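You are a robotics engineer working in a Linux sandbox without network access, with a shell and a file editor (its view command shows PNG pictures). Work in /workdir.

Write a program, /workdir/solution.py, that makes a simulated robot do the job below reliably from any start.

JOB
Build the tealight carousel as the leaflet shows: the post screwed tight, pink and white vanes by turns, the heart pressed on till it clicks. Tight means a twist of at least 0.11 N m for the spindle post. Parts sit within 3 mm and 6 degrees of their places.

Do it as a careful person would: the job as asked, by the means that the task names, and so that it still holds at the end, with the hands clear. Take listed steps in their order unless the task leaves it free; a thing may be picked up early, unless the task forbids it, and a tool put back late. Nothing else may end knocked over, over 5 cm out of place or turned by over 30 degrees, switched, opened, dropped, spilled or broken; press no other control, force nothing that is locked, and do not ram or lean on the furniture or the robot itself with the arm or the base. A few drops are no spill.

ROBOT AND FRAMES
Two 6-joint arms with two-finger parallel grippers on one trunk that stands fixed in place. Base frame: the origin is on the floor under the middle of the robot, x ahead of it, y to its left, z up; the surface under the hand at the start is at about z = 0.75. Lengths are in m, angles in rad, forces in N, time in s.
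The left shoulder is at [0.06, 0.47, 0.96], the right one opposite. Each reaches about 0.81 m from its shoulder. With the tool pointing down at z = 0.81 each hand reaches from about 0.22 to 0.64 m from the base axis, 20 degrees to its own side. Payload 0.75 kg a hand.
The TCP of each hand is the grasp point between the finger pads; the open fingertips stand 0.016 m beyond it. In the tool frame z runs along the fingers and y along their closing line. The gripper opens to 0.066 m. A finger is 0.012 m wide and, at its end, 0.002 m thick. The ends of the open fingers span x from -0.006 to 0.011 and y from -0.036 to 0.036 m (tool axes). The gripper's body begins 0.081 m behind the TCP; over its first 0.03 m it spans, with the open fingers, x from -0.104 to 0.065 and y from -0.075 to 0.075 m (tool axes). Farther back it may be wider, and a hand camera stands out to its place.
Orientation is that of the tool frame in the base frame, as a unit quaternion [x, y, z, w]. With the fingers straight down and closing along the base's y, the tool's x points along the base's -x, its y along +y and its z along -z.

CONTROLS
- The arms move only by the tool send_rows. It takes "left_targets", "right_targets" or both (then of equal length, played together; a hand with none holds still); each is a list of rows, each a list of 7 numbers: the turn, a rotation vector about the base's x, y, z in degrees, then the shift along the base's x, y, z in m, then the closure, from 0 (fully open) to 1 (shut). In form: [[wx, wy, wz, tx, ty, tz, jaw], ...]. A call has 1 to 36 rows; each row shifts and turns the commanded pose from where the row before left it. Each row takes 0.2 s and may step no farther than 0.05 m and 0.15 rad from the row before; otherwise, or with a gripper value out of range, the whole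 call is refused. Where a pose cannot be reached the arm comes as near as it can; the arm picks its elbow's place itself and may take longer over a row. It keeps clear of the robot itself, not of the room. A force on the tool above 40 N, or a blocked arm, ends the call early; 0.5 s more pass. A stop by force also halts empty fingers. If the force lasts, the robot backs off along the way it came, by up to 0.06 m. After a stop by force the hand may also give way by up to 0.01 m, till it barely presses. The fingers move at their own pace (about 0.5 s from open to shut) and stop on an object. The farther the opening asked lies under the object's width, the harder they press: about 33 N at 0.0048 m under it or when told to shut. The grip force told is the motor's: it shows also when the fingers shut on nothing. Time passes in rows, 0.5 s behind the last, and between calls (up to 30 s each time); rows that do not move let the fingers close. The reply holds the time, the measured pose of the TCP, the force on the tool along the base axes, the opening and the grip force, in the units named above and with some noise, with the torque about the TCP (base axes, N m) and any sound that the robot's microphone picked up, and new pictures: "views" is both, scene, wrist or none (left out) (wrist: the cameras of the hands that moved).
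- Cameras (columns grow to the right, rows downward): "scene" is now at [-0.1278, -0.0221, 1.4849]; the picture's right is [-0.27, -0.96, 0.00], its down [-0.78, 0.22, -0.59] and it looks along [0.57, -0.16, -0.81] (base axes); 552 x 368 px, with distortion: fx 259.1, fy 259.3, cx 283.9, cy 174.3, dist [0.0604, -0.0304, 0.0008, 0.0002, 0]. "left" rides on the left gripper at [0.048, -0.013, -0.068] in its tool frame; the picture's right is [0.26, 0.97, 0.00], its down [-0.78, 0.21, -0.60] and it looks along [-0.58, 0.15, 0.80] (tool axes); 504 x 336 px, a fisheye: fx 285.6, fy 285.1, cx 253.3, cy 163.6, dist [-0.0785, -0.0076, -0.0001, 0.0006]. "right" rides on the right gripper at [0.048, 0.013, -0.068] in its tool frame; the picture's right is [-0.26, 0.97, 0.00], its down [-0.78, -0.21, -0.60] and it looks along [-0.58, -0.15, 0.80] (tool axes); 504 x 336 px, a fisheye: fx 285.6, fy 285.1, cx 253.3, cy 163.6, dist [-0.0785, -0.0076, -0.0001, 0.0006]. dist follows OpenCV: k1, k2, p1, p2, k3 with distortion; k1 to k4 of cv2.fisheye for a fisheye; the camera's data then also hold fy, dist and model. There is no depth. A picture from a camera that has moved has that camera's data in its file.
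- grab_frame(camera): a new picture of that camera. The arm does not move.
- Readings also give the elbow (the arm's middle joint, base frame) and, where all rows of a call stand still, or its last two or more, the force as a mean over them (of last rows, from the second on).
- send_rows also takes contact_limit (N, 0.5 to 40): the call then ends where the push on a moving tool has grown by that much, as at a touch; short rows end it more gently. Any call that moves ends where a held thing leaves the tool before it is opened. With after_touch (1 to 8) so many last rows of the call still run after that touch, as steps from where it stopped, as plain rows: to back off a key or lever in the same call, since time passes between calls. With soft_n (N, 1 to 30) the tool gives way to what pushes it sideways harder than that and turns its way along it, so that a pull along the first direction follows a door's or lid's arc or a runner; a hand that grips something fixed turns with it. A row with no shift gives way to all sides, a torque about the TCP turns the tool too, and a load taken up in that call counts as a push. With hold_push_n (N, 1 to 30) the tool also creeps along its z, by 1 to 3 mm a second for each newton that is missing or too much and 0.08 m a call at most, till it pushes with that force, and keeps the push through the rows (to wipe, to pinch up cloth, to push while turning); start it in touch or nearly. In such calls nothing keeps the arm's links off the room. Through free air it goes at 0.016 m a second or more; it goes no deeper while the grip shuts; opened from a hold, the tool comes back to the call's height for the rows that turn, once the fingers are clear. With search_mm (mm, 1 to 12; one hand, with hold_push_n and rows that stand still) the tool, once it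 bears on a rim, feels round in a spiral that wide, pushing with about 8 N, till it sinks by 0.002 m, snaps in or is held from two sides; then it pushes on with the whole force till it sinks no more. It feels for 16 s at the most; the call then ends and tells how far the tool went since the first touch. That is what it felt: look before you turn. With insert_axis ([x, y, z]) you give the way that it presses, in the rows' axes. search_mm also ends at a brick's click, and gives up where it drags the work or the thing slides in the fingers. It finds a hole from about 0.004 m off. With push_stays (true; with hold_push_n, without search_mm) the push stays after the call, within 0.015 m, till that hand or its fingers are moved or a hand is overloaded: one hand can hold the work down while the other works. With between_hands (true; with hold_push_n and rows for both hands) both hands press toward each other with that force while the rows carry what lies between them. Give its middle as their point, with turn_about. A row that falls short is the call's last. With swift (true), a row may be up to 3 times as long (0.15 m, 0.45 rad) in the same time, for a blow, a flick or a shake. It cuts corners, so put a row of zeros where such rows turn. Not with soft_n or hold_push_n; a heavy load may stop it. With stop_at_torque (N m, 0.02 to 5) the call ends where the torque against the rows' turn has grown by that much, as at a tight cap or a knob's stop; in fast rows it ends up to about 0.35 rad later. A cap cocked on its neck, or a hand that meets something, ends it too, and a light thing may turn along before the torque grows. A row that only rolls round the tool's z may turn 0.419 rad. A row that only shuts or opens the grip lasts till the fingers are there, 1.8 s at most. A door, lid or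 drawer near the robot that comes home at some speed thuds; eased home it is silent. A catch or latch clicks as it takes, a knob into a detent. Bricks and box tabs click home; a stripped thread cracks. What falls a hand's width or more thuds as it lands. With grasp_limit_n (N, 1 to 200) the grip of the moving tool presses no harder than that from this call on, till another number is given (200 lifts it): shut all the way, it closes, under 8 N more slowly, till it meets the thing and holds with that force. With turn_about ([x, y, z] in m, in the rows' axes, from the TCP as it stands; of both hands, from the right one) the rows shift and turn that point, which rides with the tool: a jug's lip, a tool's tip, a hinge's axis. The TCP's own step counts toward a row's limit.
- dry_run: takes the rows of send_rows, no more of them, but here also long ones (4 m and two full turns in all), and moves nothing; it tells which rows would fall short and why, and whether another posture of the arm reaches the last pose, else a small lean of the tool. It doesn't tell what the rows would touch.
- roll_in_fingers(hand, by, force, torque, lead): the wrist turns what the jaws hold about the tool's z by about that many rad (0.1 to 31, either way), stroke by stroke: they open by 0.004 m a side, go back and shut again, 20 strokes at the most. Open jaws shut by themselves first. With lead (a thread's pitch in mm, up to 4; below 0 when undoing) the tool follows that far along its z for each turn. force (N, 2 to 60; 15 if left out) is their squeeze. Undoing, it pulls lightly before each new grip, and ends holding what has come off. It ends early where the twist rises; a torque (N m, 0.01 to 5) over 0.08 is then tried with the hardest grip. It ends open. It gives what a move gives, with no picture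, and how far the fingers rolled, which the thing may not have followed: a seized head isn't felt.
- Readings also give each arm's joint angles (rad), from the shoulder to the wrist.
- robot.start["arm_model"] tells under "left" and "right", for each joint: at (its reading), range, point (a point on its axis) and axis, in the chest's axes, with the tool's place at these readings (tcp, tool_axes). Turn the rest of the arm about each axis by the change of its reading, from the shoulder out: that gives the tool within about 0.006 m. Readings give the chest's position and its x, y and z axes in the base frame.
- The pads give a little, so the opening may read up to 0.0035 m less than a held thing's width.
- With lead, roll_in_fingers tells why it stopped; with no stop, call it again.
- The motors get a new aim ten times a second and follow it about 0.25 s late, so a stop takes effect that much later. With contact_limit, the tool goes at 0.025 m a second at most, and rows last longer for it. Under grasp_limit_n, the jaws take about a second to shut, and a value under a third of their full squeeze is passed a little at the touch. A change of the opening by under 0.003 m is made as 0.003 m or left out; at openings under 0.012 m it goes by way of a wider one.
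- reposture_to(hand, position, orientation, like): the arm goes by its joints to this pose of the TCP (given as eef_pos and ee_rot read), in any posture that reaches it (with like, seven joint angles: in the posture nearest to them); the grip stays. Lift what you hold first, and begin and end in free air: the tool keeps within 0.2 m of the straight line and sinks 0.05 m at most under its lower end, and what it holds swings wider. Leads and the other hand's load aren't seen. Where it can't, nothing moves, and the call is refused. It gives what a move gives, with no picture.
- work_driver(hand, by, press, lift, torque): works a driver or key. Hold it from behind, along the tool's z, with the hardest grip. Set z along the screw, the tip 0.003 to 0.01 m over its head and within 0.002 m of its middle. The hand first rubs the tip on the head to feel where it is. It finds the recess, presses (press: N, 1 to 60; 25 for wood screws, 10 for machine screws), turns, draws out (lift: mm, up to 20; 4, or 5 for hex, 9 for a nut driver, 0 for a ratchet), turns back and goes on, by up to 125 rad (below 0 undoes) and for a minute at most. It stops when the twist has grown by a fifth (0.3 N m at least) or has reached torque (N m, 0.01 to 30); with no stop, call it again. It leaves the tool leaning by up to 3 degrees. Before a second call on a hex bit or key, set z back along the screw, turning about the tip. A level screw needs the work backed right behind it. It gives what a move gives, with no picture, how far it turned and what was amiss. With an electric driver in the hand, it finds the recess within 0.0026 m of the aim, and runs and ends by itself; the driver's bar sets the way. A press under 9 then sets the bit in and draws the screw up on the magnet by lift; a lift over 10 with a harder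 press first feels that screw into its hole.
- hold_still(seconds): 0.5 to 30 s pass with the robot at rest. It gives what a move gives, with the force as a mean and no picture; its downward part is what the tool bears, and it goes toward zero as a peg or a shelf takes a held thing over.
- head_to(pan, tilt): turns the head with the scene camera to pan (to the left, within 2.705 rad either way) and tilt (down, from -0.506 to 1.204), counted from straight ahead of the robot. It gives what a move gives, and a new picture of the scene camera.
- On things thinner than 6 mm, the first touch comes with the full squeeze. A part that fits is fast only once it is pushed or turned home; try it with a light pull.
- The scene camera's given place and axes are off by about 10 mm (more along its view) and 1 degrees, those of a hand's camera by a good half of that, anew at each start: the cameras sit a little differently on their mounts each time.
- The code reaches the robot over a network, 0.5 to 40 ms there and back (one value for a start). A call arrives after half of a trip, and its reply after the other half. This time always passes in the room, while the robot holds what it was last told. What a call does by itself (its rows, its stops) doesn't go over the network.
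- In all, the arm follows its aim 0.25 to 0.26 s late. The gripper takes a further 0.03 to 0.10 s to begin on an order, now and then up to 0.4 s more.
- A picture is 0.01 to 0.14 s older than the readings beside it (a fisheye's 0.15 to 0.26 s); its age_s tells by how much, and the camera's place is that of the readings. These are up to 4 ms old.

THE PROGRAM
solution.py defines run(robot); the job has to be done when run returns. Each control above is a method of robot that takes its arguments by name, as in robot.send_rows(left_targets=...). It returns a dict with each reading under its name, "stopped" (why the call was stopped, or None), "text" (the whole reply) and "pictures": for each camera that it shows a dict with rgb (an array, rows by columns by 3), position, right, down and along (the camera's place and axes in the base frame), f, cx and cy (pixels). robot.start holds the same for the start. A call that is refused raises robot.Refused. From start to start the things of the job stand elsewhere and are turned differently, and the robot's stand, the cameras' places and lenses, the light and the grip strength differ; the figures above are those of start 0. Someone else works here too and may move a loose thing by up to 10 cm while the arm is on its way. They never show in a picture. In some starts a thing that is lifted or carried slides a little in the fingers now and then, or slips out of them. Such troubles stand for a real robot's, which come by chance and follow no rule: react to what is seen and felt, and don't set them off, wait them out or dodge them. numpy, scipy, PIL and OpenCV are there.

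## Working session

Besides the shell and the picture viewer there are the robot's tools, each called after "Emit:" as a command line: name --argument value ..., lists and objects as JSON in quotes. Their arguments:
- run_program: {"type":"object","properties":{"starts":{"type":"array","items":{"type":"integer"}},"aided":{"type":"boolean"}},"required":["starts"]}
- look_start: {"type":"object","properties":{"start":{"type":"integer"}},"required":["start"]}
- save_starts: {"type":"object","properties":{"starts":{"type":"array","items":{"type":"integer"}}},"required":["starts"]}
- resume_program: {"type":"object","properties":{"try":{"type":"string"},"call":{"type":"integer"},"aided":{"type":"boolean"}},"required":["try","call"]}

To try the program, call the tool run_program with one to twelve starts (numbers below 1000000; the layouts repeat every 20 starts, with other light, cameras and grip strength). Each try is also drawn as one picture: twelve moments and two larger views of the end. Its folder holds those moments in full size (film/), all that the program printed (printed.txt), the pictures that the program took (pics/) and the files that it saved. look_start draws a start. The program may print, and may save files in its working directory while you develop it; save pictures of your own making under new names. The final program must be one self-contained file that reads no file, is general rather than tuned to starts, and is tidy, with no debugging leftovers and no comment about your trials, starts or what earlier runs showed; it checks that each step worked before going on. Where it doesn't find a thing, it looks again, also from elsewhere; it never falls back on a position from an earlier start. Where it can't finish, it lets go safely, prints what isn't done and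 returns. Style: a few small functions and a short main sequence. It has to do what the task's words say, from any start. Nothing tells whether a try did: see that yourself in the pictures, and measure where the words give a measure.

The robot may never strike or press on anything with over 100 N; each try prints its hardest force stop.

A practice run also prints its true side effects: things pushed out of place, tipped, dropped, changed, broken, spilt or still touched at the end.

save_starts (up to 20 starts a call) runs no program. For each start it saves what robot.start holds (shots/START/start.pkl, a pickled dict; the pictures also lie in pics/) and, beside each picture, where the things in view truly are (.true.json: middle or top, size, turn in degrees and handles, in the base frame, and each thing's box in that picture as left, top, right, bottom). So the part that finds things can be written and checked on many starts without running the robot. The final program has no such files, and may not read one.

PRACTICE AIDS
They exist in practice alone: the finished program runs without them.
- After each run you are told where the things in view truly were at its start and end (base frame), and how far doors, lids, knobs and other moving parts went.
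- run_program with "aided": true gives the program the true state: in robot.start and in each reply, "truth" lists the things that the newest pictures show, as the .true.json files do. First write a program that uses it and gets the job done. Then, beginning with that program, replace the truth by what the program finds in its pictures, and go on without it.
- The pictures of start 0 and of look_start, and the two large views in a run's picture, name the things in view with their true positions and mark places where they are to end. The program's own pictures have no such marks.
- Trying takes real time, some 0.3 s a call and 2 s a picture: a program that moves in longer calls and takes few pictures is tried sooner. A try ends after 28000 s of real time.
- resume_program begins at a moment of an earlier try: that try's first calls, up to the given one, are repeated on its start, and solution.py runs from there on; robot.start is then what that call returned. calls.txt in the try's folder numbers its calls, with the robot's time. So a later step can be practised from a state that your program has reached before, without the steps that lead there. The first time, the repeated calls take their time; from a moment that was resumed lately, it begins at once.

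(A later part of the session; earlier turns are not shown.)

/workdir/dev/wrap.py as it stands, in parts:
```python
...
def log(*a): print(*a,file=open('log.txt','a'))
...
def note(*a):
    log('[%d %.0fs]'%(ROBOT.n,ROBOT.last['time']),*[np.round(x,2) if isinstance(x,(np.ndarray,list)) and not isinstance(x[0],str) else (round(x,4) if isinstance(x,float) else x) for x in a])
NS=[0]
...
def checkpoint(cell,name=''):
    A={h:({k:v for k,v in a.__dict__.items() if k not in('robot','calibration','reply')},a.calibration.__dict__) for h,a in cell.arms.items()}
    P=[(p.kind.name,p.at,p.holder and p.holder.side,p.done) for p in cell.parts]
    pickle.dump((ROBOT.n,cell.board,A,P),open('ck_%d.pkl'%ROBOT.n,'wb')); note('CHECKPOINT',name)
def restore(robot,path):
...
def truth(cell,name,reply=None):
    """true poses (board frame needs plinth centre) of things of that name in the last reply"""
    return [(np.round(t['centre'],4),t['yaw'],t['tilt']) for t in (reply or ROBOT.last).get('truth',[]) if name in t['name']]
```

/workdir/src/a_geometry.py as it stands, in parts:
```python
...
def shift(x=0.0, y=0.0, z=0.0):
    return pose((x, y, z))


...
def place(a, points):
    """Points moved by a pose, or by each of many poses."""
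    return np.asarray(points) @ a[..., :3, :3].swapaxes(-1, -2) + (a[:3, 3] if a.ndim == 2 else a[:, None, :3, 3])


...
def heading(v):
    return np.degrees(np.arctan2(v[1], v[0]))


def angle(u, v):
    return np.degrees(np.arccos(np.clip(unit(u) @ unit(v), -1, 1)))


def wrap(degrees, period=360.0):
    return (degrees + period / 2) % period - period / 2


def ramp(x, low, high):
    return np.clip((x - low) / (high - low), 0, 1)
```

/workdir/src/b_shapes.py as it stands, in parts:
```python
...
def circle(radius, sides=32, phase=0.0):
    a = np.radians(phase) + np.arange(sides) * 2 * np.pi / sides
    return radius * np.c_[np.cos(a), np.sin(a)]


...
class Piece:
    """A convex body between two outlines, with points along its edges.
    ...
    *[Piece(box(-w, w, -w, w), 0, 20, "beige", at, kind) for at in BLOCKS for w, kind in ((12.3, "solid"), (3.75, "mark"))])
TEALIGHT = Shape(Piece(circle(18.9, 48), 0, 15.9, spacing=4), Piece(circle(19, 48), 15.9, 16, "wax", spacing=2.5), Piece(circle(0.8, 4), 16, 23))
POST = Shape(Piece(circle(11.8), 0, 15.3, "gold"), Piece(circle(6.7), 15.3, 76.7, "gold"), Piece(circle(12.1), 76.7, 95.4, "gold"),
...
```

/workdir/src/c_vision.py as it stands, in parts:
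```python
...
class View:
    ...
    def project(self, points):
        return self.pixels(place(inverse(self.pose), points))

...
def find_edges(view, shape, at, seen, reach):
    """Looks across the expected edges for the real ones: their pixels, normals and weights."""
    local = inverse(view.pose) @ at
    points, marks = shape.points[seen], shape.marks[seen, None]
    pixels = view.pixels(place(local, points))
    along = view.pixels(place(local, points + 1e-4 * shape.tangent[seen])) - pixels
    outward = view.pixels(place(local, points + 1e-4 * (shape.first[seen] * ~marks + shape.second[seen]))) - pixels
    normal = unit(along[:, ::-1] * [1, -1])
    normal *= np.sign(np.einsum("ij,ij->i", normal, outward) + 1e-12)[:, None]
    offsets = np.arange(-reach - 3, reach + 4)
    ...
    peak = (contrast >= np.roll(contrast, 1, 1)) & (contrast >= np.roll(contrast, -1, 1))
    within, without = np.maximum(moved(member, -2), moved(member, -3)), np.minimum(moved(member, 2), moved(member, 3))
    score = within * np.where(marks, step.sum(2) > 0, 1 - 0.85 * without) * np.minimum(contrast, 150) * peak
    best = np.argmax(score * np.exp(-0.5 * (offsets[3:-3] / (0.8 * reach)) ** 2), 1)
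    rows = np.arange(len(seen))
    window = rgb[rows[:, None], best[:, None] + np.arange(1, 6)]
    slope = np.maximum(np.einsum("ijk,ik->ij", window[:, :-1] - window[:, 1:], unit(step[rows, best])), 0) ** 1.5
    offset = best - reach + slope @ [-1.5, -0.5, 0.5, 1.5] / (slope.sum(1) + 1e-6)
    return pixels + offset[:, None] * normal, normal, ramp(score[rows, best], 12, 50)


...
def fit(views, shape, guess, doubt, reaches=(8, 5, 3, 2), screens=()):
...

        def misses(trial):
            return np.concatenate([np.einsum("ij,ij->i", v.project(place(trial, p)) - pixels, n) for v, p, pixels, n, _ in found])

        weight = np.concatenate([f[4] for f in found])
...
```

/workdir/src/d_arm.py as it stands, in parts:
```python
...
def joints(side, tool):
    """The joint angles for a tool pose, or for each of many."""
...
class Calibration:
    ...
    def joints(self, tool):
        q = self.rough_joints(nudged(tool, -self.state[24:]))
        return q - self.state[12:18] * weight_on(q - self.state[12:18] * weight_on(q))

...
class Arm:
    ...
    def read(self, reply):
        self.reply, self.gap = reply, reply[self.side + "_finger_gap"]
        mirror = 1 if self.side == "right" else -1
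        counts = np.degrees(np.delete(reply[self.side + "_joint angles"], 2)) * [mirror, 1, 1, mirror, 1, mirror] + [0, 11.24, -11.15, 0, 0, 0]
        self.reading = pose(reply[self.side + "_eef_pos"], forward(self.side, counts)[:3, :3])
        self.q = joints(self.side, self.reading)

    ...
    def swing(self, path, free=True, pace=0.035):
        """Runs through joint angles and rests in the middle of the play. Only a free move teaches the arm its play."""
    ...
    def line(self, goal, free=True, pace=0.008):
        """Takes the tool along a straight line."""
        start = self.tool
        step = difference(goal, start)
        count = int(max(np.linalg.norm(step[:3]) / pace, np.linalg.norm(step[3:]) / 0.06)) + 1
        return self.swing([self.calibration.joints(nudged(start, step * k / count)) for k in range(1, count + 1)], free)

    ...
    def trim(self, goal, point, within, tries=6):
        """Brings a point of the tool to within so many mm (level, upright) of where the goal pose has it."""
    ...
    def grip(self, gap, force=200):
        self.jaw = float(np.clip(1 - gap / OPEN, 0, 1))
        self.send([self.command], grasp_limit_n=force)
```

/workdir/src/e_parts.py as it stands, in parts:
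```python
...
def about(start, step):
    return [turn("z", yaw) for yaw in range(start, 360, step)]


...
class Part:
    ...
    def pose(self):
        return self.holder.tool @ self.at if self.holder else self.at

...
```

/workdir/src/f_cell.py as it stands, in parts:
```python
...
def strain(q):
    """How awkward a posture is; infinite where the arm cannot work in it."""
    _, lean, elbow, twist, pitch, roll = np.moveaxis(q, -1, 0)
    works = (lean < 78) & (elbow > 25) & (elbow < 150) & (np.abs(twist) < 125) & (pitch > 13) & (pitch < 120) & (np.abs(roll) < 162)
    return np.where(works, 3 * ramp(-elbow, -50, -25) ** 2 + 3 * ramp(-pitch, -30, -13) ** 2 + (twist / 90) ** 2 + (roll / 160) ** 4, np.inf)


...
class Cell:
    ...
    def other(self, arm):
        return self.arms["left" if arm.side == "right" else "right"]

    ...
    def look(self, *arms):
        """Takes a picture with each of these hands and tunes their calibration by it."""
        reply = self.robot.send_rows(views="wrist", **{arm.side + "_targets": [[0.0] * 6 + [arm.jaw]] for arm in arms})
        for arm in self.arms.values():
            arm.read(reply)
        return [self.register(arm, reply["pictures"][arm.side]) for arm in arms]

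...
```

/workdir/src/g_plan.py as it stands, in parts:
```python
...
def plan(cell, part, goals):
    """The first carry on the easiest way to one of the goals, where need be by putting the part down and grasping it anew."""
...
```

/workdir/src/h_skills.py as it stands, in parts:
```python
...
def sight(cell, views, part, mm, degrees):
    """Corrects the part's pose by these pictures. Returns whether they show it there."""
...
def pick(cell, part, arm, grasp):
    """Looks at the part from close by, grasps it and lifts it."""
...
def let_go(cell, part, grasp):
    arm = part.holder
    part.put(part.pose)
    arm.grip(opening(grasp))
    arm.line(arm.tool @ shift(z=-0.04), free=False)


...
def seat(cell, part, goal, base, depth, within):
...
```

```bash
cd /workdir; cat runs/016_start0/log.txt; echo; cat runs/016_start6/log.txt | cut -c1-170
```

```text
[39 86s] found 13
[39 86s] CHECKPOINT survey
[39 86s] plan right True [-144.35   34.76   -0.28] [-38.18 -38.18  16.  ]
[44 111s]    fit 001 tealight sup 1.00 n 100 [-0.23 -0.51  0.2 ] [-0.3  0.8  0.3] sd [0.17 0.18 0.15]
[51 122s] gripped tealight right 0.0371 0.038 9.7 [ 1.38  0.5   1.79 -9.31  1.88 -0.65]
[53 125s]    fit 002 tealight sup 0.66 n 40 [ 1.13 -0.79  0.31] [-1.9 -1.2 -0. ] sd [0.49 0.42 0.69]
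[57 134s]    fit 003 tealight sup 0.50 n 64 [-0.55 -0.04 -0.54] [0.6 2.1 0. ] sd [0.4  0.22 0.29]

[39 87s] found 13
[39 87s] CHECKPOINT survey
[39 87s] plan left True [-161.47  -26.79   -0.1 ] [-38.18  38.18  16.  ]
[45 116s]    fit 001 tealight sup 1.00 n 100 [0.08 0.13 0.07] [-1.3 -0.8  0.8] sd [0.14 0.17 0.13]
[54 129s] gripped tealight left 0.0367 0.038 11.3 [ 2.12 -0.91  1.74 -2.13 -2.21  1.32]
[56 133s]    fit 002 tealight sup 0.88 n 39 [ 3.02 -1.22 -1.61] [-0.4 -1.4 -0.2] sd [0.47 0.47 0.56]
[60 142s]    fit 003 tealight sup 0.74 n 59 [-2.06  0.54  2.04] [-1.3  2.8 -0. ] sd [0.26 0.24 0.2 ]
[60 142s]   align [ 2.81 -1.43 -1.28] [ 1.11 -3.03  0.03]
[68 152s]    fit 004 tealight sup 0.85 n 60 [-0.02 -0.12 -0.15] [-0.3  0.3  0. ] sd [0.28 0.23 0.21]
[68 152s]   align [-0.   -0.18  0.48] [ 0.26 -0.09  0.15]
[69 154s]   down [ 0.07  0.51 -2.19] [-0.9  1.1  2.7]
[70 156s]   down [ 0.15  0.57 -2.19] [-2.9  4.7  2.3]
[71 157s]   down [ 0.09  0.59 -2.08] [-1.1  1.3  5.5]
[73 161s] CHECKPOINT tealight
[73 161s] plan left True [-131.23 -103.59   -0.21] [38.18 38.18 16.  ]
[79 178s]    fit 005 tealight sup 0.98 n 100 [-0.13 -0.25 -0.08] [-0.9  0.  -0.6] sd [0.18 0.16 0.15]
[85 187s] gripped tealight left 0.037 0.038 11.4 [ 0.55  0.58 -0.15  3.4   2.13  6.34]
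[87 190s]    fit 006 tealight sup 0.76 n 40 [ 1.69 -2.03 -0.23] [-1.3  0.4 -0. ] sd [0.49 0.82 0.61]
[91 199s]    fit 007 tealight sup 0.94 n 65 [-0.88  0.52  0.75] [-0.2 -0.5  0.1] sd [0.23 0.18 0.15]
[91 199s]   align [ 1.17 -0.83 -1.27] [-0.04  0.32 -0.01]
[98 210s]   down [-1.43  1.44 -4.98] [ 2.9 -1.8  3.4]
[99 211s]   down [-1.34  1.36 -4.38] [0.7 0.2 4.1]
[100 213s]   down [-1.39  1.12 -3.29] [ 2.6 -1.7  5. ]
[102 216s] CHECKPOINT tealight
[102 216s] plan left True [-129.78  130.41   -0.21] [-38.18 -38.18  16.  ]
[109 236s]    fit 008 tealight sup 1.00 n 100 [-0.68 -0.19 -0.31] [0.  0.6 0.7] sd [0.15 0.15 0.1 ]
[114 244s] gripped tealight left 0.0367 0.038 10.5 [ 0.6   1.    0.08 -0.87  1.32  4.67]
[116 247s]    fit 009 tealight sup 0.98 n 40 [-1.44  0.3   0.41] [-0.3  1.   0. ] sd [0.51 0.25 0.36]
[120 260s]    fit 010 tealight sup 0.87 n 66 [ 0.02  0.14 -0.14] [ 0.3  0.3 -0. ] sd [0.21 0.19 0.13]
[120 260s]   align [ 0.02  0.06 -3.71] [-0.47 -0.33  0.01]
[125 268s]   down [-0.66  1.2  -4.42] [ 0.8 -2.1  4.7]
[126 270s]   down [-0.75  1.1  -3.92] [-1.2  1.3  5.2]
[127 271s]   down [-0.61  1.16 -2.84] [ 2.3 -1.9  5. ]
[129 274s] CHECKPOINT tealight
[129 274s] plan right True [-160.49   40.37   -0.13] [ 38.18 -38.18  16.  ]
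[136 295s]    fit 011 tealight sup 1.00 n 100 [-0.28 -0.09 -0.16] [-0.5  0.2  0.3] sd [0.14 0.14 0.1 ]
[141 302s] gripped tealight right 0.0367 0.038 11.2 [ 1.02  0.14  0.75  2.48 -3.39 -4.54]
[143 305s]    fit 012 tealight sup 0.80 n 40 [-0.17 -0.89  0.47] [-0.7 -0.2 -0. ] sd [0.43 0.18 0.19]
[147 315s]    fit 013 tealight sup 0.91 n 62 [-0.36 -0.3   0.16] [ 0.5  1.1 -0. ] sd [0.22 0.16 0.1 ]
[147 315s]   align [-3.38 -0.13 -3.58] [-1.03 -0.63  0.33]
[152 322s]    fit 014 tealight sup 0.92 n 63 [ 0.1  -0.02  0.03] [-0.1 -0.2 -0. ] sd [0.22 0.16 0.1 ]
[152 322s]   align [-0.22  0.03 -0.33] [-0.87 -0.7   0.4 ]
[153 324s]   down [-2.3  -2.11 -5.34] [-0.6 -0.6  3.6]
[154 326s]   down [-2.62 -2.26 -4.48] [1.4 1.5 4.8]
[155 328s]   down [-2.49 -2.14 -4.47] [-2.6 -2.3  3.8]
[157 331s] CHECKPOINT tealight
```

```bash
cd /workdir && rm -f v/*.png && ls runs/016_start6/film runs/016_start6/fits | tr '\n' ' ' && python3 -c "
import cv2,numpy as np
a=[cv2.imread('runs/016_start6/fits/%03d.jpg'%k) for k in (13,14)]
b=[cv2.imread('runs/016_start0/fits/%03d.jpg'%k) for k in (3,)]
cv2.imwrite('v/a.png',np.vstack(a+b))"
```

```text
runs/016_start6/film: 00_0s.png 01_14s.png 02_35s.png 03_64s.png 04_86s.png 05_116s.png 06_137s.png 07_165s.png 08_198s.png 09_247s.png 10_294s.png 11_331s.png  runs/016_start6/fits: 001.jpg 002.jpg 003.jpg 004.jpg 005.jpg 006.jpg 007.jpg 008.jpg 009.jpg 010.jpg 011.jpg 012.jpg 013.jpg 014.jpg 
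```

View /workdir/v/a.png

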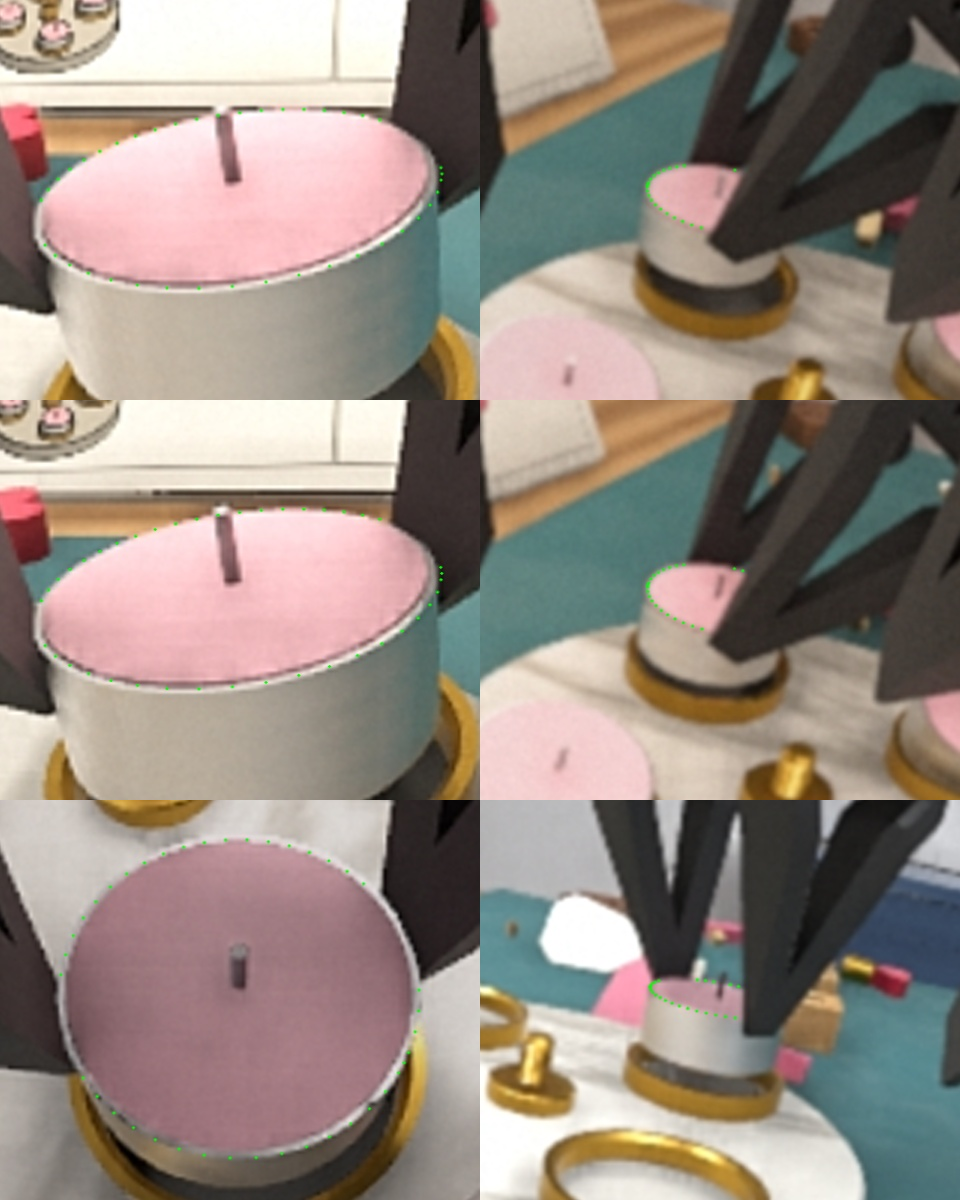

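```bash
cd /workdir && python3 - <<'EOF'
import re
s=open('src/c_vision.py').read()
s=s.replace('''        def misses(trial):
            return np.concatenate([np.einsum("ij,ij->i", v.project(place(trial, p)) - pixels, n) for v, p, pixels, n, _ in found])
''','''        def misses(trial):
            return np.concatenate([np.einsum("ij,ij->i", v.project(place(trial, p)) - pixels, n) for v, p, pixels, n, _ in found])
''')
s=s.replace('''    return pixels + offset[:, None] * normal, normal, ramp(score[rows, best], 12, 50)''','''    closeness = np.maximum(0.14 / np.linalg.norm(place(local, points), axis=1), 1)
    return pixels + offset[:, None] * normal, normal / closeness[:, None], ramp(score[rows, best], 12, 50)''')
s=s.replace('"""Looks across the expected edges for the real ones: their pixels, normals and weights."""','"""Looks across the expected edges for the real ones: their pixels, normals (shorter at close range) and weights."""')
open('src/c_vision.py','w').write(s)
s=open('src/b_shapes.py').read()
s=s.replace('Piece(circle(19, 48), 15.9, 16, "wax", spacing=2.5)','Piece(circle(18.7, 48), 15.9, 16, "wax", spacing=2.5)')
open('src/b_shapes.py','w').write(s)
EOF
ls runs/016_start3/*.pkl; tail -3 runs/016_start3/calls.txt
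cat > solution.py <<'EOF'
exec(open('/workdir/dev/wrap.py').read())
def run(robot):
    cell=restore(robot,'/workdir/runs/016_start3/ck_153.pkl')
    views=cell.look(*cell.arms.values())
    for p in cell.parts:
        if p.done: sight(cell,views,p,2,2); note('tealight',p.pose[:3,3]*1000)
    part=[p for p in cell.parts if p.kind.name=='post'][0]
    c=plan(cell,part,[shift(z=.0203)@y for y in about(0,15)]); note('plan',c.arm.side,c.final,part.pose[:3,3]*1000,c.arm.calibration.joints(c.to@c.grasp.tool))
    pick(cell,part,c.arm,c.grasp); checkpoint(cell,'post held'); seat(cell,part,c.to,None,0.012,0.5); checkpoint(cell,'post on')
    views=cell.look(*cell.arms.values()); sight(cell,views,part,2,2); note(part.pose[:3,3]*1000,truth(cell,'post'))
    let_go(cell,part,c.grasp)
    views=cell.look(*cell.arms.values()); sight(cell,views,part,2,2); note(part.pose[:3,3]*1000,truth(cell,'post'))
EOF
```

```text
runs/016_start3/ck_120.pkl
runs/016_start3/ck_153.pkl
runs/016_start3/ck_39.pkl
runs/016_start3/ck_65.pkl
runs/016_start3/ck_95.pkl
151 313.5 s send_rows
152 314.4 s send_rows
153 316.8 s send_rows
```

Emit:
resume_program --try "016_start3" --call 153 --aided true

```text
start 3: the program crashed; ended at 362 s after 25 calls; force stops 0; side effects: carousel post is still touched; picture: runs/017_start3/film.png
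truly, at the start (base frame, m): pink tealight middle [0.357, 0.12, 0.77], turned 18.0 degrees; pink tealight middle [0.402, 0.058, 0.77], turned 22.0 degrees; pink tealight middle [0.341, -0.093, 0.768], turned 79.0 degrees; pink tealight middle [0.351, -0.152, 0.77], turned -108.0 degrees; rotor hub middle [0.605, -0.346, 0.768], turned -105.0 degrees; pink vane middle [0.573, -0.143, 0.77], turned -33.0 degrees; white vane middle [0.552, 0.143, 0.77], turned -26.0 degrees; pink vane middle [0.513, 0.235, 0.77], turned -36.0 degrees; white vane middle [0.506, -0.247, 0.78], turned 0.0 degrees; pink vane middle [0.488, -0.367, 0.77], turned -168.0 degrees; white vane middle [0.603, 0.29, 0.77], turned -94.0 degrees; spindle post middle [0.63, 0.135, 0.828], turned -90.0 degrees; heart finial middle [0.428, -0.183, 0.767], turned 176.0 degrees; carousel kit board middle [0.52, -0.015, 0.764], turned -90.0 degrees; carousel plinth middle [0.54, -0.015, 0.775], turned -90.0 degrees
truly, at the end (base frame, m): pink tealight middle [0.579, -0.052, 0.79], turned -22.0 degrees; pink tealight middle [0.503, -0.053, 0.79], turned 10.0 degrees; pink tealight middle [0.503, 0.022, 0.79], turned 146.0 degrees; pink tealight middle [0.578, 0.023, 0.789], turned -71.0 degrees; rotor hub middle [0.605, -0.346, 0.768], turned -105.0 degrees; pink vane middle [0.573, -0.143, 0.77], turned -33.0 degrees; white vane middle [0.552, 0.143, 0.77], turned -26.0 degrees; pink vane middle [0.513, 0.235, 0.77], turned -36.0 degrees; white vane middle [0.506, -0.247, 0.78], turned 0.0 degrees; pink vane middle [0.488, -0.367, 0.77], turned -168.0 degrees; white vane middle [0.603, 0.29, 0.77], turned -94.0 degrees; spindle post middle [0.541, -0.015, 0.857], turned -110.0 degrees; heart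 finial middle [0.428, -0.183, 0.767], turned 176.0 degrees; carousel plinth middle [0.541, -0.015, 0.775], turned -90.0 degrees; carousel kit board middle [0.52, -0.015, 0.764], turned -90.0 degrees; carousel leaflet middle [0.832, 0.028, 0.883], turned -92.0 degrees
Traceback (most recent call last):
  File "solution.py", line 10, in run
    views=cell.look(*cell.arms.values()); sight(cell,views,part,2,2); note(part.pose[:3,3]*1000,truth(cell,'post'))
                                                                      ~~~~^^^^^^^^^^^^^^^^^^^^^^^^^^^^^^^^^^^^^^^^^
  File "<string>", line 6, in note
ValueError: setting an array element with a sequence. The requested array has an inhomogeneous shape after 2 dimensions. The detected shape was (1, 3) + inhomogeneous part.
```

```bash
cd /workdir && sed -i 's/if isinstance(x,(np.ndarray,list)) and not isinstance(x\[0\],str) else/if isinstance(x,np.ndarray) else/' dev/wrap.py && sed -i "s/return \[(np.round(t\['centre'\],4),t\['yaw'\],t\['tilt'\])/return [(t['centre'],t['yaw'],t['tilt'])/" dev/wrap.py; cat runs/017_start3/log.txt; ls runs/017_start3/fits; tail -5 runs/017_start3/calls.txt; rm -f v/*.png; python3 -c "
import cv2,numpy as np
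a=[cv2.imread('runs/017_start3/fits/%03d.jpg'%k) for k in (1,3,9)]
cv2.imwrite('v/a.png',np.vstack(a))"
```

```text
[154 318s]    fit 001 tealight sup 0.74 n 81 [0.45 0.34 1.67] [ 9.7 -6.4 -0.1] sd [0.28 0.21 0.12]
[154 318s] tealight [ 40.05 -35.74  19.87]
[154 318s]    fit 002 tealight sup 0.76 n 38 [ 1.18 -1.68  1.14] [-5.5 -4.1  0.1] sd [0.24 0.44 0.27]
[154 318s] tealight [-36.21  35.42  19.1 ]
[154 318s]    fit 003 tealight sup 0.86 n 99 [1.1  0.61 0.8 ] [ 8.3 -7.   0. ] sd [0.18 0.23 0.09]
[154 318s] tealight [-36.04 -36.63  19.32]
[154 318s]    fit 004 tealight sup 0.81 n 100 [ 0.85  0.14 -0.61] [-3.6 -7.7  0.1] sd [0.19 0.19 0.1 ]
[154 318s] tealight [39.89 37.5  19.13]
[154 318s] plan left True [ 89.8  150.9    0.59] [-44.67  59.42  46.76  -1.09  35.68   2.07]
[160 332s]    fit 005 post sup 0.74 n 496 [ 0.34 -0.69  0.26] [-0.3 -0.3  0. ] sd [0.23 0.12 0.15]
[166 340s] gripped post left 0.0239 0.0242 23.3 [ 0.12 -0.    0.93 -7.36  5.44 -0.84]
[168 343s]    fit 006 post sup 0.66 n 218 [-1.24 -0.05  0.9 ] [-0.4 -0.4 -0.2] sd [0.61 0.2  0.19]
[168 343s] CHECKPOINT post held
[172 353s]    fit 007 post sup 0.68 n 481 [ 1.38 -1.   -1.12] [ 0.2  0.1 -0.6] sd [0.15 0.17 0.11]
[172 353s]   align [0.48 1.51 0.82] [-0.38 -0.23  0.78]
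[174 355s]    fit 008 post sup 0.64 n 509 [ 0.16 -0.03 -0.01] [ 0.  -0.  -0.6] sd [0.15 0.17 0.11]
[174 355s]   align [ 0.1   0.34 -0.9 ] [-0.56 -0.44  1.23]
[175 358s]   down [-1.31  1.02 -8.17] [-3.9  2.8  7.3]
[176 360s]   down [-1.96  1.79 -8.21] [ 0.  -0.9  8. ]
[177 361s]   down [-1.78  1.78 -8.18] [-5.7  5.1  4.7]
[177 361s] CHECKPOINT post on
[178 362s]    fit 009 post sup 0.66 n 479 [-1.09  1.54  0.09] [ 0.8  0.4 -0.1] sd [0.14 0.18 0.11]
001.jpg
002.jpg
003.jpg
004.jpg
005.jpg
006.jpg
007.jpg
008.jpg
009.jpg
174 354.9 s send_rows
175 357.5 s send_rows
176 359.5 s send_rows
177 361.4 s send_rows
178 362.1 s send_rows
```

View /workdir/v/a.png

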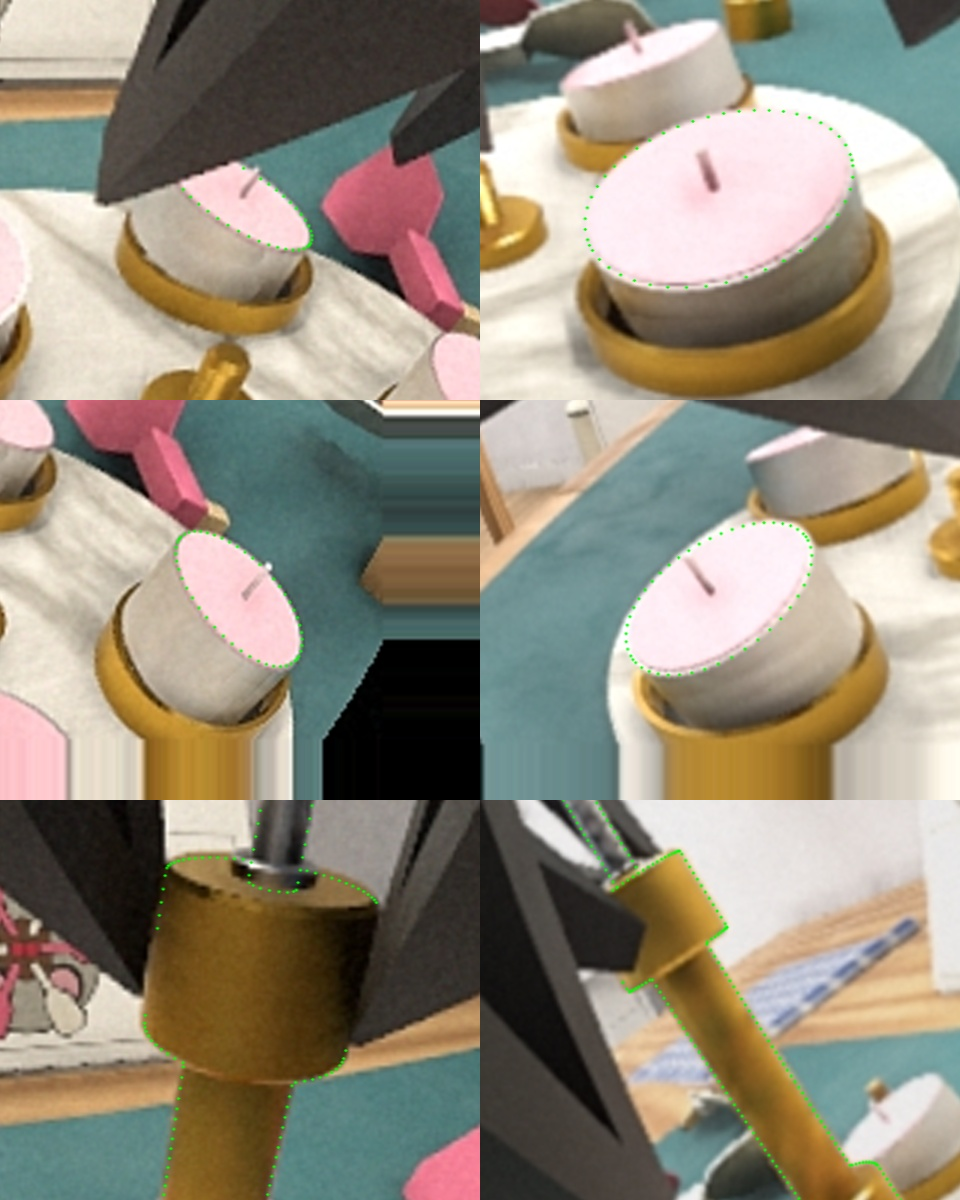

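```bash
cd /workdir
cat > solution.py <<'EOF'
exec(open('/workdir/dev/wrap.py').read())
def run(robot):
    cell=restore(robot,'/workdir/runs/017_start3/ck_177.pkl')
    part=[p for p in cell.parts if p.kind.name=='post'][0]; arm=part.holder; helper=cell.other(arm)
    def status(s):
        views=cell.look(helper); sight(cell,views,part,2,2); note(s,part.pose[:3,3]*1000,truth(cell,'post'),truth(cell,'plinth'),arm.reply['left_ft_force'],arm.reply['left_wrist_torque'])
    status('held')
    az0=heading(arm.tool[:3,2]); tilt=angle(arm.tool[:3,2],-UP); towards=heading(-arm.shoulder)
    def tool(az): return shift(z=height)@aim(az,tilt)@pose(-TIP)
    height=place(arm.tool,TIP)[2]
    ok=[a for a in range(-90,91,5) if strain(arm.calibration.joints(tool(towards+a)))<3]; note(az0,tilt,towards,ok,height)
    def sweep(a,b,free): arm.swing([arm.calibration.joints(tool(x)) for x in np.linspace(a,b,int(abs(a-b)/6)+2)[1:]],free)
    lo,hi=towards+ok[0],towards+ok[-1]
    sweep(az0,lo,False); status('turned')
    for k in range(6):
        part.put(part.pose); arm.grip(.036); status('open'); sweep(lo,hi,True); arm.trim(tool(hi),TIP,(.8,1.5),3); arm.grip(0,15); part.put(part.pose,arm); status('shut')
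        sweep(hi,lo,False); status('turned'); checkpoint(cell)
EOF
```

```text
(no output)
```

Emit:
resume_program --try "017_start3" --call 177 --aided true

```text
start 3: the program ran to its end; ended at 479 s after 51 calls; force stops 0; side effects: carousel post is still touched; picture: runs/018_start3/film.png
truly, at the start (base frame, m): pink tealight middle [0.357, 0.12, 0.77], turned 18.0 degrees; pink tealight middle [0.402, 0.058, 0.77], turned 22.0 degrees; pink tealight middle [0.341, -0.093, 0.768], turned 79.0 degrees; pink tealight middle [0.351, -0.152, 0.77], turned -108.0 degrees; rotor hub middle [0.605, -0.346, 0.768], turned -105.0 degrees; pink vane middle [0.573, -0.143, 0.77], turned -33.0 degrees; white vane middle [0.552, 0.143, 0.77], turned -26.0 degrees; pink vane middle [0.513, 0.235, 0.77], turned -36.0 degrees; white vane middle [0.506, -0.247, 0.78], turned 0.0 degrees; pink vane middle [0.488, -0.367, 0.77], turned -168.0 degrees; white vane middle [0.603, 0.29, 0.77], turned -94.0 degrees; spindle post middle [0.63, 0.135, 0.828], turned -90.0 degrees; heart finial middle [0.428, -0.183, 0.767], turned 176.0 degrees; carousel kit board middle [0.52, -0.015, 0.764], turned -90.0 degrees; carousel plinth middle [0.54, -0.015, 0.775], turned -90.0 degrees
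truly, at the end (base frame, m): pink tealight middle [0.575, -0.052, 0.79], turned -22.0 degrees; pink tealight middle [0.499, -0.051, 0.79], turned 9.0 degrees; pink tealight middle [0.5, 0.025, 0.79], turned 145.0 degrees; pink tealight middle [0.576, 0.024, 0.786], turned -73.0 degrees; rotor hub middle [0.605, -0.346, 0.768], turned -105.0 degrees; pink vane middle [0.573, -0.143, 0.77], turned -33.0 degrees; white vane middle [0.552, 0.143, 0.77], turned -26.0 degrees; pink vane middle [0.513, 0.235, 0.77], turned -36.0 degrees; white vane middle [0.506, -0.247, 0.78], turned 0.0 degrees; pink vane middle [0.488, -0.367, 0.77], turned -168.0 degrees; white vane middle [0.603, 0.29, 0.77], turned -94.0 degrees; spindle post middle [0.538, -0.013, 0.855], turned 157.0 degrees; heart finial middle [0.428, -0.183, 0.767], turned 176.0 degrees; carousel plinth middle [0.538, -0.013, 0.775], turned -91.0 degrees; carousel kit board middle [0.52, -0.015, 0.764], turned -90.0 degrees; carousel leaflet middle [0.832, 0.028, 0.883], turned -92.0 degrees
```

```bash
cd /workdir; grep -v "fit \|CHECK" runs/018_start3/log.txt; cat runs/018_start3/printed.txt | head
```

```text
[178 362s] held [ 0.6  -0.69 28.65] [([0.541, -0.015, 0.857], -110.0, 0)] [([0.541, -0.015, 0.775], -90.0, 0)] [-5.8, 4.4, 5.2] [0.2, -0.12, 0.06]
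[178 362s] -45.7838 38.2879 -44.3811 [-35, -30, -25, -20, -15, -10, -5, 0, 5, 10, 15, 20, 25, 30, 35] 0.1119
[180 367s] turned [-0.94 -0.49 29.09] [([0.539, -0.015, 0.857], -142.0, 0)] [([0.539, -0.015, 0.775], -90.0, 0)] [0.5, -0.9, -1.7] [0.27, -0.11, 0.0]
[182 369s] open [-0.97 -0.52 29.04] [([0.539, -0.015, 0.857], -142.0, 0)] [([0.539, -0.015, 0.775], -90.0, 0)] [-2.0, 1.7, -0.9] [0.04, -0.02, -0.1]
[186 378s] shut [-0.9  -0.32 28.94] [([0.539, -0.015, 0.857], -142.0, 0)] [([0.539, -0.015, 0.775], -90.0, 0)] [-1.3, 2.8, 0.0] [-0.12, -0.12, -0.01]
[188 386s] turned [-0.94 -0.11 28.71] [([0.539, -0.015, 0.856], 149.0, 0)] [([0.539, -0.015, 0.775], -90.0, 0)] [2.8, -3.2, -0.3] [-0.11, -0.05, 0.13]
[190 387s] open [-0.94 -0.12 28.74] [([0.539, -0.015, 0.856], 149.0, 0)] [([0.539, -0.015, 0.775], -90.0, 0)] [11.6, -10.3, -1.3] [0.09, 0.09, 0.01]
[193 396s] shut [-0.56 -0.2  28.61] [([0.539, -0.015, 0.856], 149.0, 0)] [([0.539, -0.015, 0.775], -90.0, 0)] [7.9, -13.6, 2.0] [0.26, 0.06, 0.1]
[195 403s] turned [-1.05  0.14 28.6 ] [([0.539, -0.015, 0.856], 80.0, 0)] [([0.539, -0.015, 0.776], -90.0, 0)] [-13.2, 8.5, -3.9] [-0.12, -0.09, -0.03]
[197 404s] open [-1.   -0.19 28.6 ] [([0.539, -0.015, 0.856], 80.0, 0)] [([0.539, -0.015, 0.775], -90.0, 0)] [9.0, -8.5, 0.1] [0.13, 0.08, -0.02]
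[200 413s] shut [-0.96 -0.41 28.55] [([0.539, -0.015, 0.856], 80.0, 0)] [([0.539, -0.015, 0.775], -90.0, 0)] [-0.8, 0.5, 0.2] [0.16, 0.17, 0.09]
[202 420s] turned [-0.87 -0.22 28.24] [([0.539, -0.015, 0.856], 10.0, 0)] [([0.539, -0.015, 0.775], -90.0, 0)] [-1.6, 0.2, -1.3] [0.09, -0.03, 0.01]
[204 422s] open [-0.83 -0.12 28.24] [([0.539, -0.015, 0.856], 10.0, 0)] [([0.539, -0.015, 0.775], -90.0, 0)] [7.1, -6.1, 0.5] [0.12, 0.05, -0.08]
[209 432s] shut [-0.79 -0.22 28.26] [([0.539, -0.015, 0.856], 10.0, 0)] [([0.539, -0.015, 0.775], -90.0, 0)] [-0.5, 2.0, 0.1] [-0.1, 0.01, -0.14]
[211 440s] turned [-1.17  0.47 28.11] [([0.539, -0.014, 0.856], -61.0, 0)] [([0.539, -0.014, 0.775], -90.0, 0)] [-4.7, 1.4, -2.1] [-0.03, -0.1, 0.09]
[213 441s] open [-1.11  0.44 28.09] [([0.539, -0.014, 0.856], -61.0, 0)] [([0.539, -0.014, 0.775], -90.0, 0)] [-3.8, 3.2, -1.4] [0.0, -0.09, 0.05]
[217 451s] shut [-1.11  0.27 28.17] [([0.539, -0.014, 0.856], -61.0, 0)] [([0.539, -0.014, 0.775], -90.0, 0)] [-1.9, 3.9, 0.1] [0.1, -0.03, -0.08]
[219 458s] turned [-1.09  0.61 28.15] [([0.539, -0.014, 0.855], -132.0, 0)] [([0.539, -0.014, 0.776], -90.0, 0)] [-10.3, 6.7, -3.8] [-0.14, -0.1, 0.07]
[221 460s] open [-0.9   0.5  28.11] [([0.539, -0.014, 0.855], -132.0, 0)] [([0.539, -0.014, 0.775], -90.0, 0)] [-9.7, 6.2, -1.7] [-0.04, -0.06, 0.05]
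[226 472s] shut [-0.96  0.28 28.19] [([0.539, -0.014, 0.855], -133.0, 0)] [([0.539, -0.014, 0.775], -90.0, 0)] [-0.7, 1.4, -0.6] [-0.09, -0.17, 0.09]
[228 479s] turned [-2.15  0.99 27.75] [([0.538, -0.013, 0.855], 157.0, 0)] [([0.538, -0.013, 0.775], -91.0, 0)] [8.8, -6.2, 1.0] [0.22, 0.15, -0.16]
```

```bash
cd /workdir && cat > solution.py <<'EOF'
exec(open('/workdir/dev/wrap.py').read())
def run(robot):
    cell=restore(robot,'/workdir/runs/018_start3/ck_228.pkl')
    part=[p for p in cell.parts if p.kind.name=='post'][0]; arm=part.holder; helper=cell.other(arm)
    def status(s):
        views=cell.look(helper); sight(cell,views,part,2,2); note(s,part.pose[:3,3]*1000,truth(cell,'post'),truth(cell,'plinth'),arm.reply['left_ft_force'],arm.reply['left_wrist_torque'],arm.reply['left_gripper_force'])
    tilt=45; towards=heading(-arm.shoulder)
    def tool(az): return pose(part.pose[:3,3]+[0,0,.082])@aim(az,tilt)@pose(-TIP)
    ok=[a for a in range(-90,91,5) if strain(arm.calibration.joints(tool(towards+a)))<3]; note(ok[0],ok[-1])
    def sweep(a,b,free): arm.swing([arm.calibration.joints(tool(x)) for x in np.linspace(a,b,int(abs(a-b)/6)+2)[1:]],free)
    lo,hi=towards+ok[0],towards+ok[-1]
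    for k in range(30):
        part.put(part.pose); arm.grip(.036)
        if k==0: arm.line(tool(lo))
        sweep(lo,hi,True); arm.trim(tool(hi),TIP,(1.0,2),2); arm.grip(0,6)
        sweep(hi,lo,False)
        if k%2 or k>20: status('turned %d'%k); checkpoint(cell)
EOF
```

```text
(no output)
```

Emit:
resume_program --try "018_start3" --call 228 --aided true

```text
start 3: the program ran to its end; ended at 1163 s after 228 calls; force stops 0; side effects: carousel post is still touched; picture: runs/019_start3/film.png
truly, at the start (base frame, m): pink tealight middle [0.357, 0.12, 0.77], turned 18.0 degrees; pink tealight middle [0.402, 0.058, 0.77], turned 22.0 degrees; pink tealight middle [0.341, -0.093, 0.768], turned 79.0 degrees; pink tealight middle [0.351, -0.152, 0.77], turned -108.0 degrees; rotor hub middle [0.605, -0.346, 0.768], turned -105.0 degrees; pink vane middle [0.573, -0.143, 0.77], turned -33.0 degrees; white vane middle [0.552, 0.143, 0.77], turned -26.0 degrees; pink vane middle [0.513, 0.235, 0.77], turned -36.0 degrees; white vane middle [0.506, -0.247, 0.78], turned 0.0 degrees; pink vane middle [0.488, -0.367, 0.77], turned -168.0 degrees; white vane middle [0.603, 0.29, 0.77], turned -94.0 degrees; spindle post middle [0.63, 0.135, 0.828], turned -90.0 degrees; heart finial middle [0.428, -0.183, 0.767], turned 176.0 degrees; carousel kit board middle [0.52, -0.015, 0.764], turned -90.0 degrees; carousel plinth middle [0.54, -0.015, 0.775], turned -90.0 degrees
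truly, at the end (base frame, m): pink tealight middle [0.575, -0.053, 0.786], turned -21.0 degrees; pink tealight middle [0.5, -0.051, 0.786], turned 9.0 degrees; pink tealight middle [0.502, 0.024, 0.786], turned 144.0 degrees; pink tealight middle [0.577, 0.023, 0.786], turned -74.0 degrees; rotor hub middle [0.605, -0.346, 0.768], turned -105.0 degrees; pink vane middle [0.573, -0.143, 0.77], turned -33.0 degrees; white vane middle [0.552, 0.143, 0.77], turned -25.0 degrees; pink vane middle [0.513, 0.235, 0.77], turned -36.0 degrees; white vane middle [0.506, -0.247, 0.78], turned 0.0 degrees; pink vane middle [0.488, -0.367, 0.77], turned -168.0 degrees; white vane middle [0.603, 0.29, 0.77], turned -93.0 degrees; spindle post middle [0.538, -0.014, 0.849], turned -95.0 degrees; heart finial middle [0.428, -0.183, 0.767], turned 176.0 degrees; carousel plinth middle [0.538, -0.014, 0.775], turned -91.0 degrees; carousel kit board middle [0.52, -0.015, 0.764], turned -90.0 degrees; carousel leaflet middle [0.832, 0.028, 0.883], turned -92.0 degrees
```

```bash
cd /workdir; grep -v "fit \|CHECK" runs/019_start3/log.txt
```

```text
[228 479s] -45 45
[242 523s] turned 1 [-2.07  0.98 27.12] [([0.538, -0.013, 0.855], -10.0, 0)] [([0.538, -0.013, 0.775], -91.0, 0)] [-9.4, 6.2, -3.2] [-0.11, -0.13, 0.07] 5.8
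[257 568s] turned 3 [-2.    0.78 26.64] [([0.538, -0.013, 0.854], 171.0, 0)] [([0.538, -0.014, 0.775], -91.0, 0)] [-10.0, 6.6, -2.7] [-0.04, -0.07, 0.05] 5.7
[274 615s] turned 5 [-1.82  0.45 25.81] [([0.538, -0.014, 0.853], -8.0, 0)] [([0.538, -0.014, 0.775], -91.0, 0)] [4.4, -4.1, -0.8] [0.14, 0.19, -0.01] 5.9
[288 660s] turned 7 [-1.81  0.3  25.24] [([0.538, -0.014, 0.853], 171.0, 0)] [([0.538, -0.014, 0.775], -91.0, 0)] [2.5, -2.2, -0.1] [0.15, 0.09, 0.02] 5.9
[304 706s] turned 9 [-1.81  0.27 24.64] [([0.538, -0.014, 0.852], -9.0, 0)] [([0.538, -0.014, 0.775], -91.0, 0)] [-11.3, 6.9, -3.3] [-0.07, -0.04, 0.14] 5.4
[320 752s] turned 11 [-1.81  0.16 24.02] [([0.538, -0.014, 0.851], 171.0, 0)] [([0.538, -0.014, 0.775], -91.0, 0)] [1.6, -2.5, -1.3] [0.15, 0.01, -0.03] 6.9
[335 798s] turned 13 [-1.7  -0.03 23.45] [([0.538, -0.014, 0.851], -9.0, 0)] [([0.538, -0.014, 0.775], -91.0, 0)] [2.4, -1.5, 0.6] [0.13, 0.12, -0.01] 6.7
[350 843s] turned 15 [-1.93 -0.06 22.76] [([0.538, -0.014, 0.85], 172.0, 0)] [([0.538, -0.014, 0.775], -91.0, 0)] [-14.4, 9.9, -2.3] [-0.08, -0.06, 0.02] 4.7
[363 886s] turned 17 [-1.74 -0.41 22.  ] [([0.538, -0.014, 0.85], -9.0, 0)] [([0.538, -0.014, 0.775], -91.0, 0)] [-6.7, 5.2, -0.2] [-0.07, -0.01, -0.06] 6.1
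[377 930s] turned 19 [-1.51 -0.27 21.67] [([0.538, -0.014, 0.849], -94.0, 0)] [([0.538, -0.014, 0.775], -91.0, 0)] [13.2, -9.5, 0.9] [0.13, 0.09, 0.0] 6.0
[390 973s] turned 21 [-1.68 -0.26 21.75] [([0.538, -0.014, 0.849], -94.0, 0)] [([0.538, -0.014, 0.775], -91.0, 0)] [-7.7, 4.1, -0.9] [0.09, -0.03, 0.11] 6.1
[397 995s] turned 22 [-1.59 -0.12 21.64] [([0.538, -0.014, 0.849], -94.0, 0)] [([0.538, -0.014, 0.775], -91.0, 0)] [1.6, -1.5, -0.1] [0.12, 0.16, -0.09] 7.1
[406 1019s] turned 23 [-1.69 -0.28 21.76] [([0.538, -0.014, 0.849], -95.0, 0)] [([0.538, -0.014, 0.775], -91.0, 0)] [-15.8, 9.6, -3.6] [-0.09, -0.13, 0.02] 6.3
[413 1041s] turned 24 [-1.62 -0.22 21.78] [([0.538, -0.014, 0.849], -95.0, 0)] [([0.538, -0.014, 0.775], -91.0, 0)] [-13.9, 8.9, -2.3] [-0.08, -0.02, 0.03] 5.8
[421 1065s] turned 25 [-1.36 -0.34 21.71] [([0.538, -0.014, 0.849], -95.0, 0)] [([0.538, -0.014, 0.775], -91.0, 0)] [7.6, -5.5, 1.3] [0.22, 0.09, -0.18] 7.1
[430 1090s] turned 26 [-1.46 -0.13 21.71] [([0.538, -0.014, 0.849], -95.0, 0)] [([0.538, -0.014, 0.775], -91.0, 0)] [1.2, -2.6, -1.0] [0.15, 0.06, 0.06] 5.2
[439 1115s] turned 27 [-1.44  0.06 21.68] [([0.538, -0.014, 0.849], -95.0, 0)] [([0.538, -0.014, 0.775], -91.0, 0)] [-12.9, 8.0, -2.8] [-0.11, -0.08, 0.08] 4.4
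[447 1138s] turned 28 [-1.45  0.09 21.69] [([0.538, -0.014, 0.849], -95.0, 0)] [([0.538, -0.014, 0.775], -91.0, 0)] [-15.3, 9.3, -3.0] [-0.13, -0.07, 0.03] 6.4
[456 1163s] turned 29 [-1.43 -0.09 21.64] [([0.538, -0.014, 0.849], -95.0, 0)] [([0.538, -0.014, 0.775], -91.0, 0)] [-5.5, 3.3, -2.4] [0.0, -0.08, 0.07] 4.6
```

```bash
cd /workdir
cat > solution.py <<'EOF'
exec(open('/workdir/dev/wrap.py').read())
def run(robot):
    cell=restore(robot,'/workdir/runs/019_start3/ck_456.pkl')
    part=[p for p in cell.parts if p.kind.name=='post'][0]; arm=part.holder or cell.arms['left']; helper=cell.other(arm)
    def status(s):
        views=cell.look(helper); note(s,truth(cell,'post'),truth(cell,'plinth'),arm.reply['left_ft_force'],arm.reply['left_wrist_torque'],arm.reply['left_gripper_force'])
    tilt=45; towards=heading(-arm.shoulder)
    def tool(az): return pose(part.pose[:3,3]+[0,0,.082])@aim(az,tilt)@pose(-TIP)
    def sweep(a,b,free): arm.swing([arm.calibration.joints(tool(x)) for x in np.linspace(a,b,int(abs(a-b)/5)+2)[1:]],free)
    lo,hi=towards-10,towards+10; at=towards-45
    for force in (9,12,16,22,200):
        arm.grip(.036); sweep(at,hi,True); arm.trim(tool(hi),TIP,(.7,2),3); arm.grip(0,force); status('shut %d'%force)
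        sweep(hi,towards,False); status(' turned'); sweep(towards,lo,False); at=lo; status(' turned'); checkpoint(cell)
    log(cell.robot.last['text'])
EOF
```

```text
(no output)
```

Emit:
resume_program --try "019_start3" --call 456 --aided true

```text
start 3: the program ran to its end; ended at 1239 s after 47 calls; force stops 0; side effects: carousel post is still touched; picture: runs/020_start3/film.png
truly, at the start (base frame, m): pink tealight middle [0.357, 0.12, 0.77], turned 18.0 degrees; pink tealight middle [0.402, 0.058, 0.77], turned 22.0 degrees; pink tealight middle [0.341, -0.093, 0.768], turned 79.0 degrees; pink tealight middle [0.351, -0.152, 0.77], turned -108.0 degrees; rotor hub middle [0.605, -0.346, 0.768], turned -105.0 degrees; pink vane middle [0.573, -0.143, 0.77], turned -33.0 degrees; white vane middle [0.552, 0.143, 0.77], turned -26.0 degrees; pink vane middle [0.513, 0.235, 0.77], turned -36.0 degrees; white vane middle [0.506, -0.247, 0.78], turned 0.0 degrees; pink vane middle [0.488, -0.367, 0.77], turned -168.0 degrees; white vane middle [0.603, 0.29, 0.77], turned -94.0 degrees; spindle post middle [0.63, 0.135, 0.828], turned -90.0 degrees; heart finial middle [0.428, -0.183, 0.767], turned 176.0 degrees; carousel kit board middle [0.52, -0.015, 0.764], turned -90.0 degrees; carousel plinth middle [0.54, -0.015, 0.775], turned -90.0 degrees
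truly, at the end (base frame, m): pink tealight middle [0.575, -0.053, 0.786], turned -21.0 degrees; pink tealight middle [0.499, -0.051, 0.786], turned 9.0 degrees; pink tealight middle [0.502, 0.024, 0.786], turned 144.0 degrees; pink tealight middle [0.577, 0.023, 0.786], turned -74.0 degrees; rotor hub middle [0.605, -0.346, 0.768], turned -105.0 degrees; pink vane middle [0.573, -0.143, 0.77], turned -33.0 degrees; white vane middle [0.552, 0.143, 0.77], turned -25.0 degrees; pink vane middle [0.513, 0.235, 0.77], turned -36.0 degrees; white vane middle [0.506, -0.247, 0.78], turned 0.0 degrees; pink vane middle [0.488, -0.367, 0.77], turned -168.0 degrees; white vane middle [0.603, 0.29, 0.77], turned -93.0 degrees; spindle post middle [0.538, -0.014, 0.849], turned -112.0 degrees; heart finial middle [0.428, -0.183, 0.767], turned 176.0 degrees; carousel plinth middle [0.538, -0.014, 0.775], turned -91.0 degrees; carousel kit board middle [0.52, -0.015, 0.764], turned -90.0 degrees; carousel leaflet middle [0.832, 0.028, 0.883], turned -92.0 degrees
```

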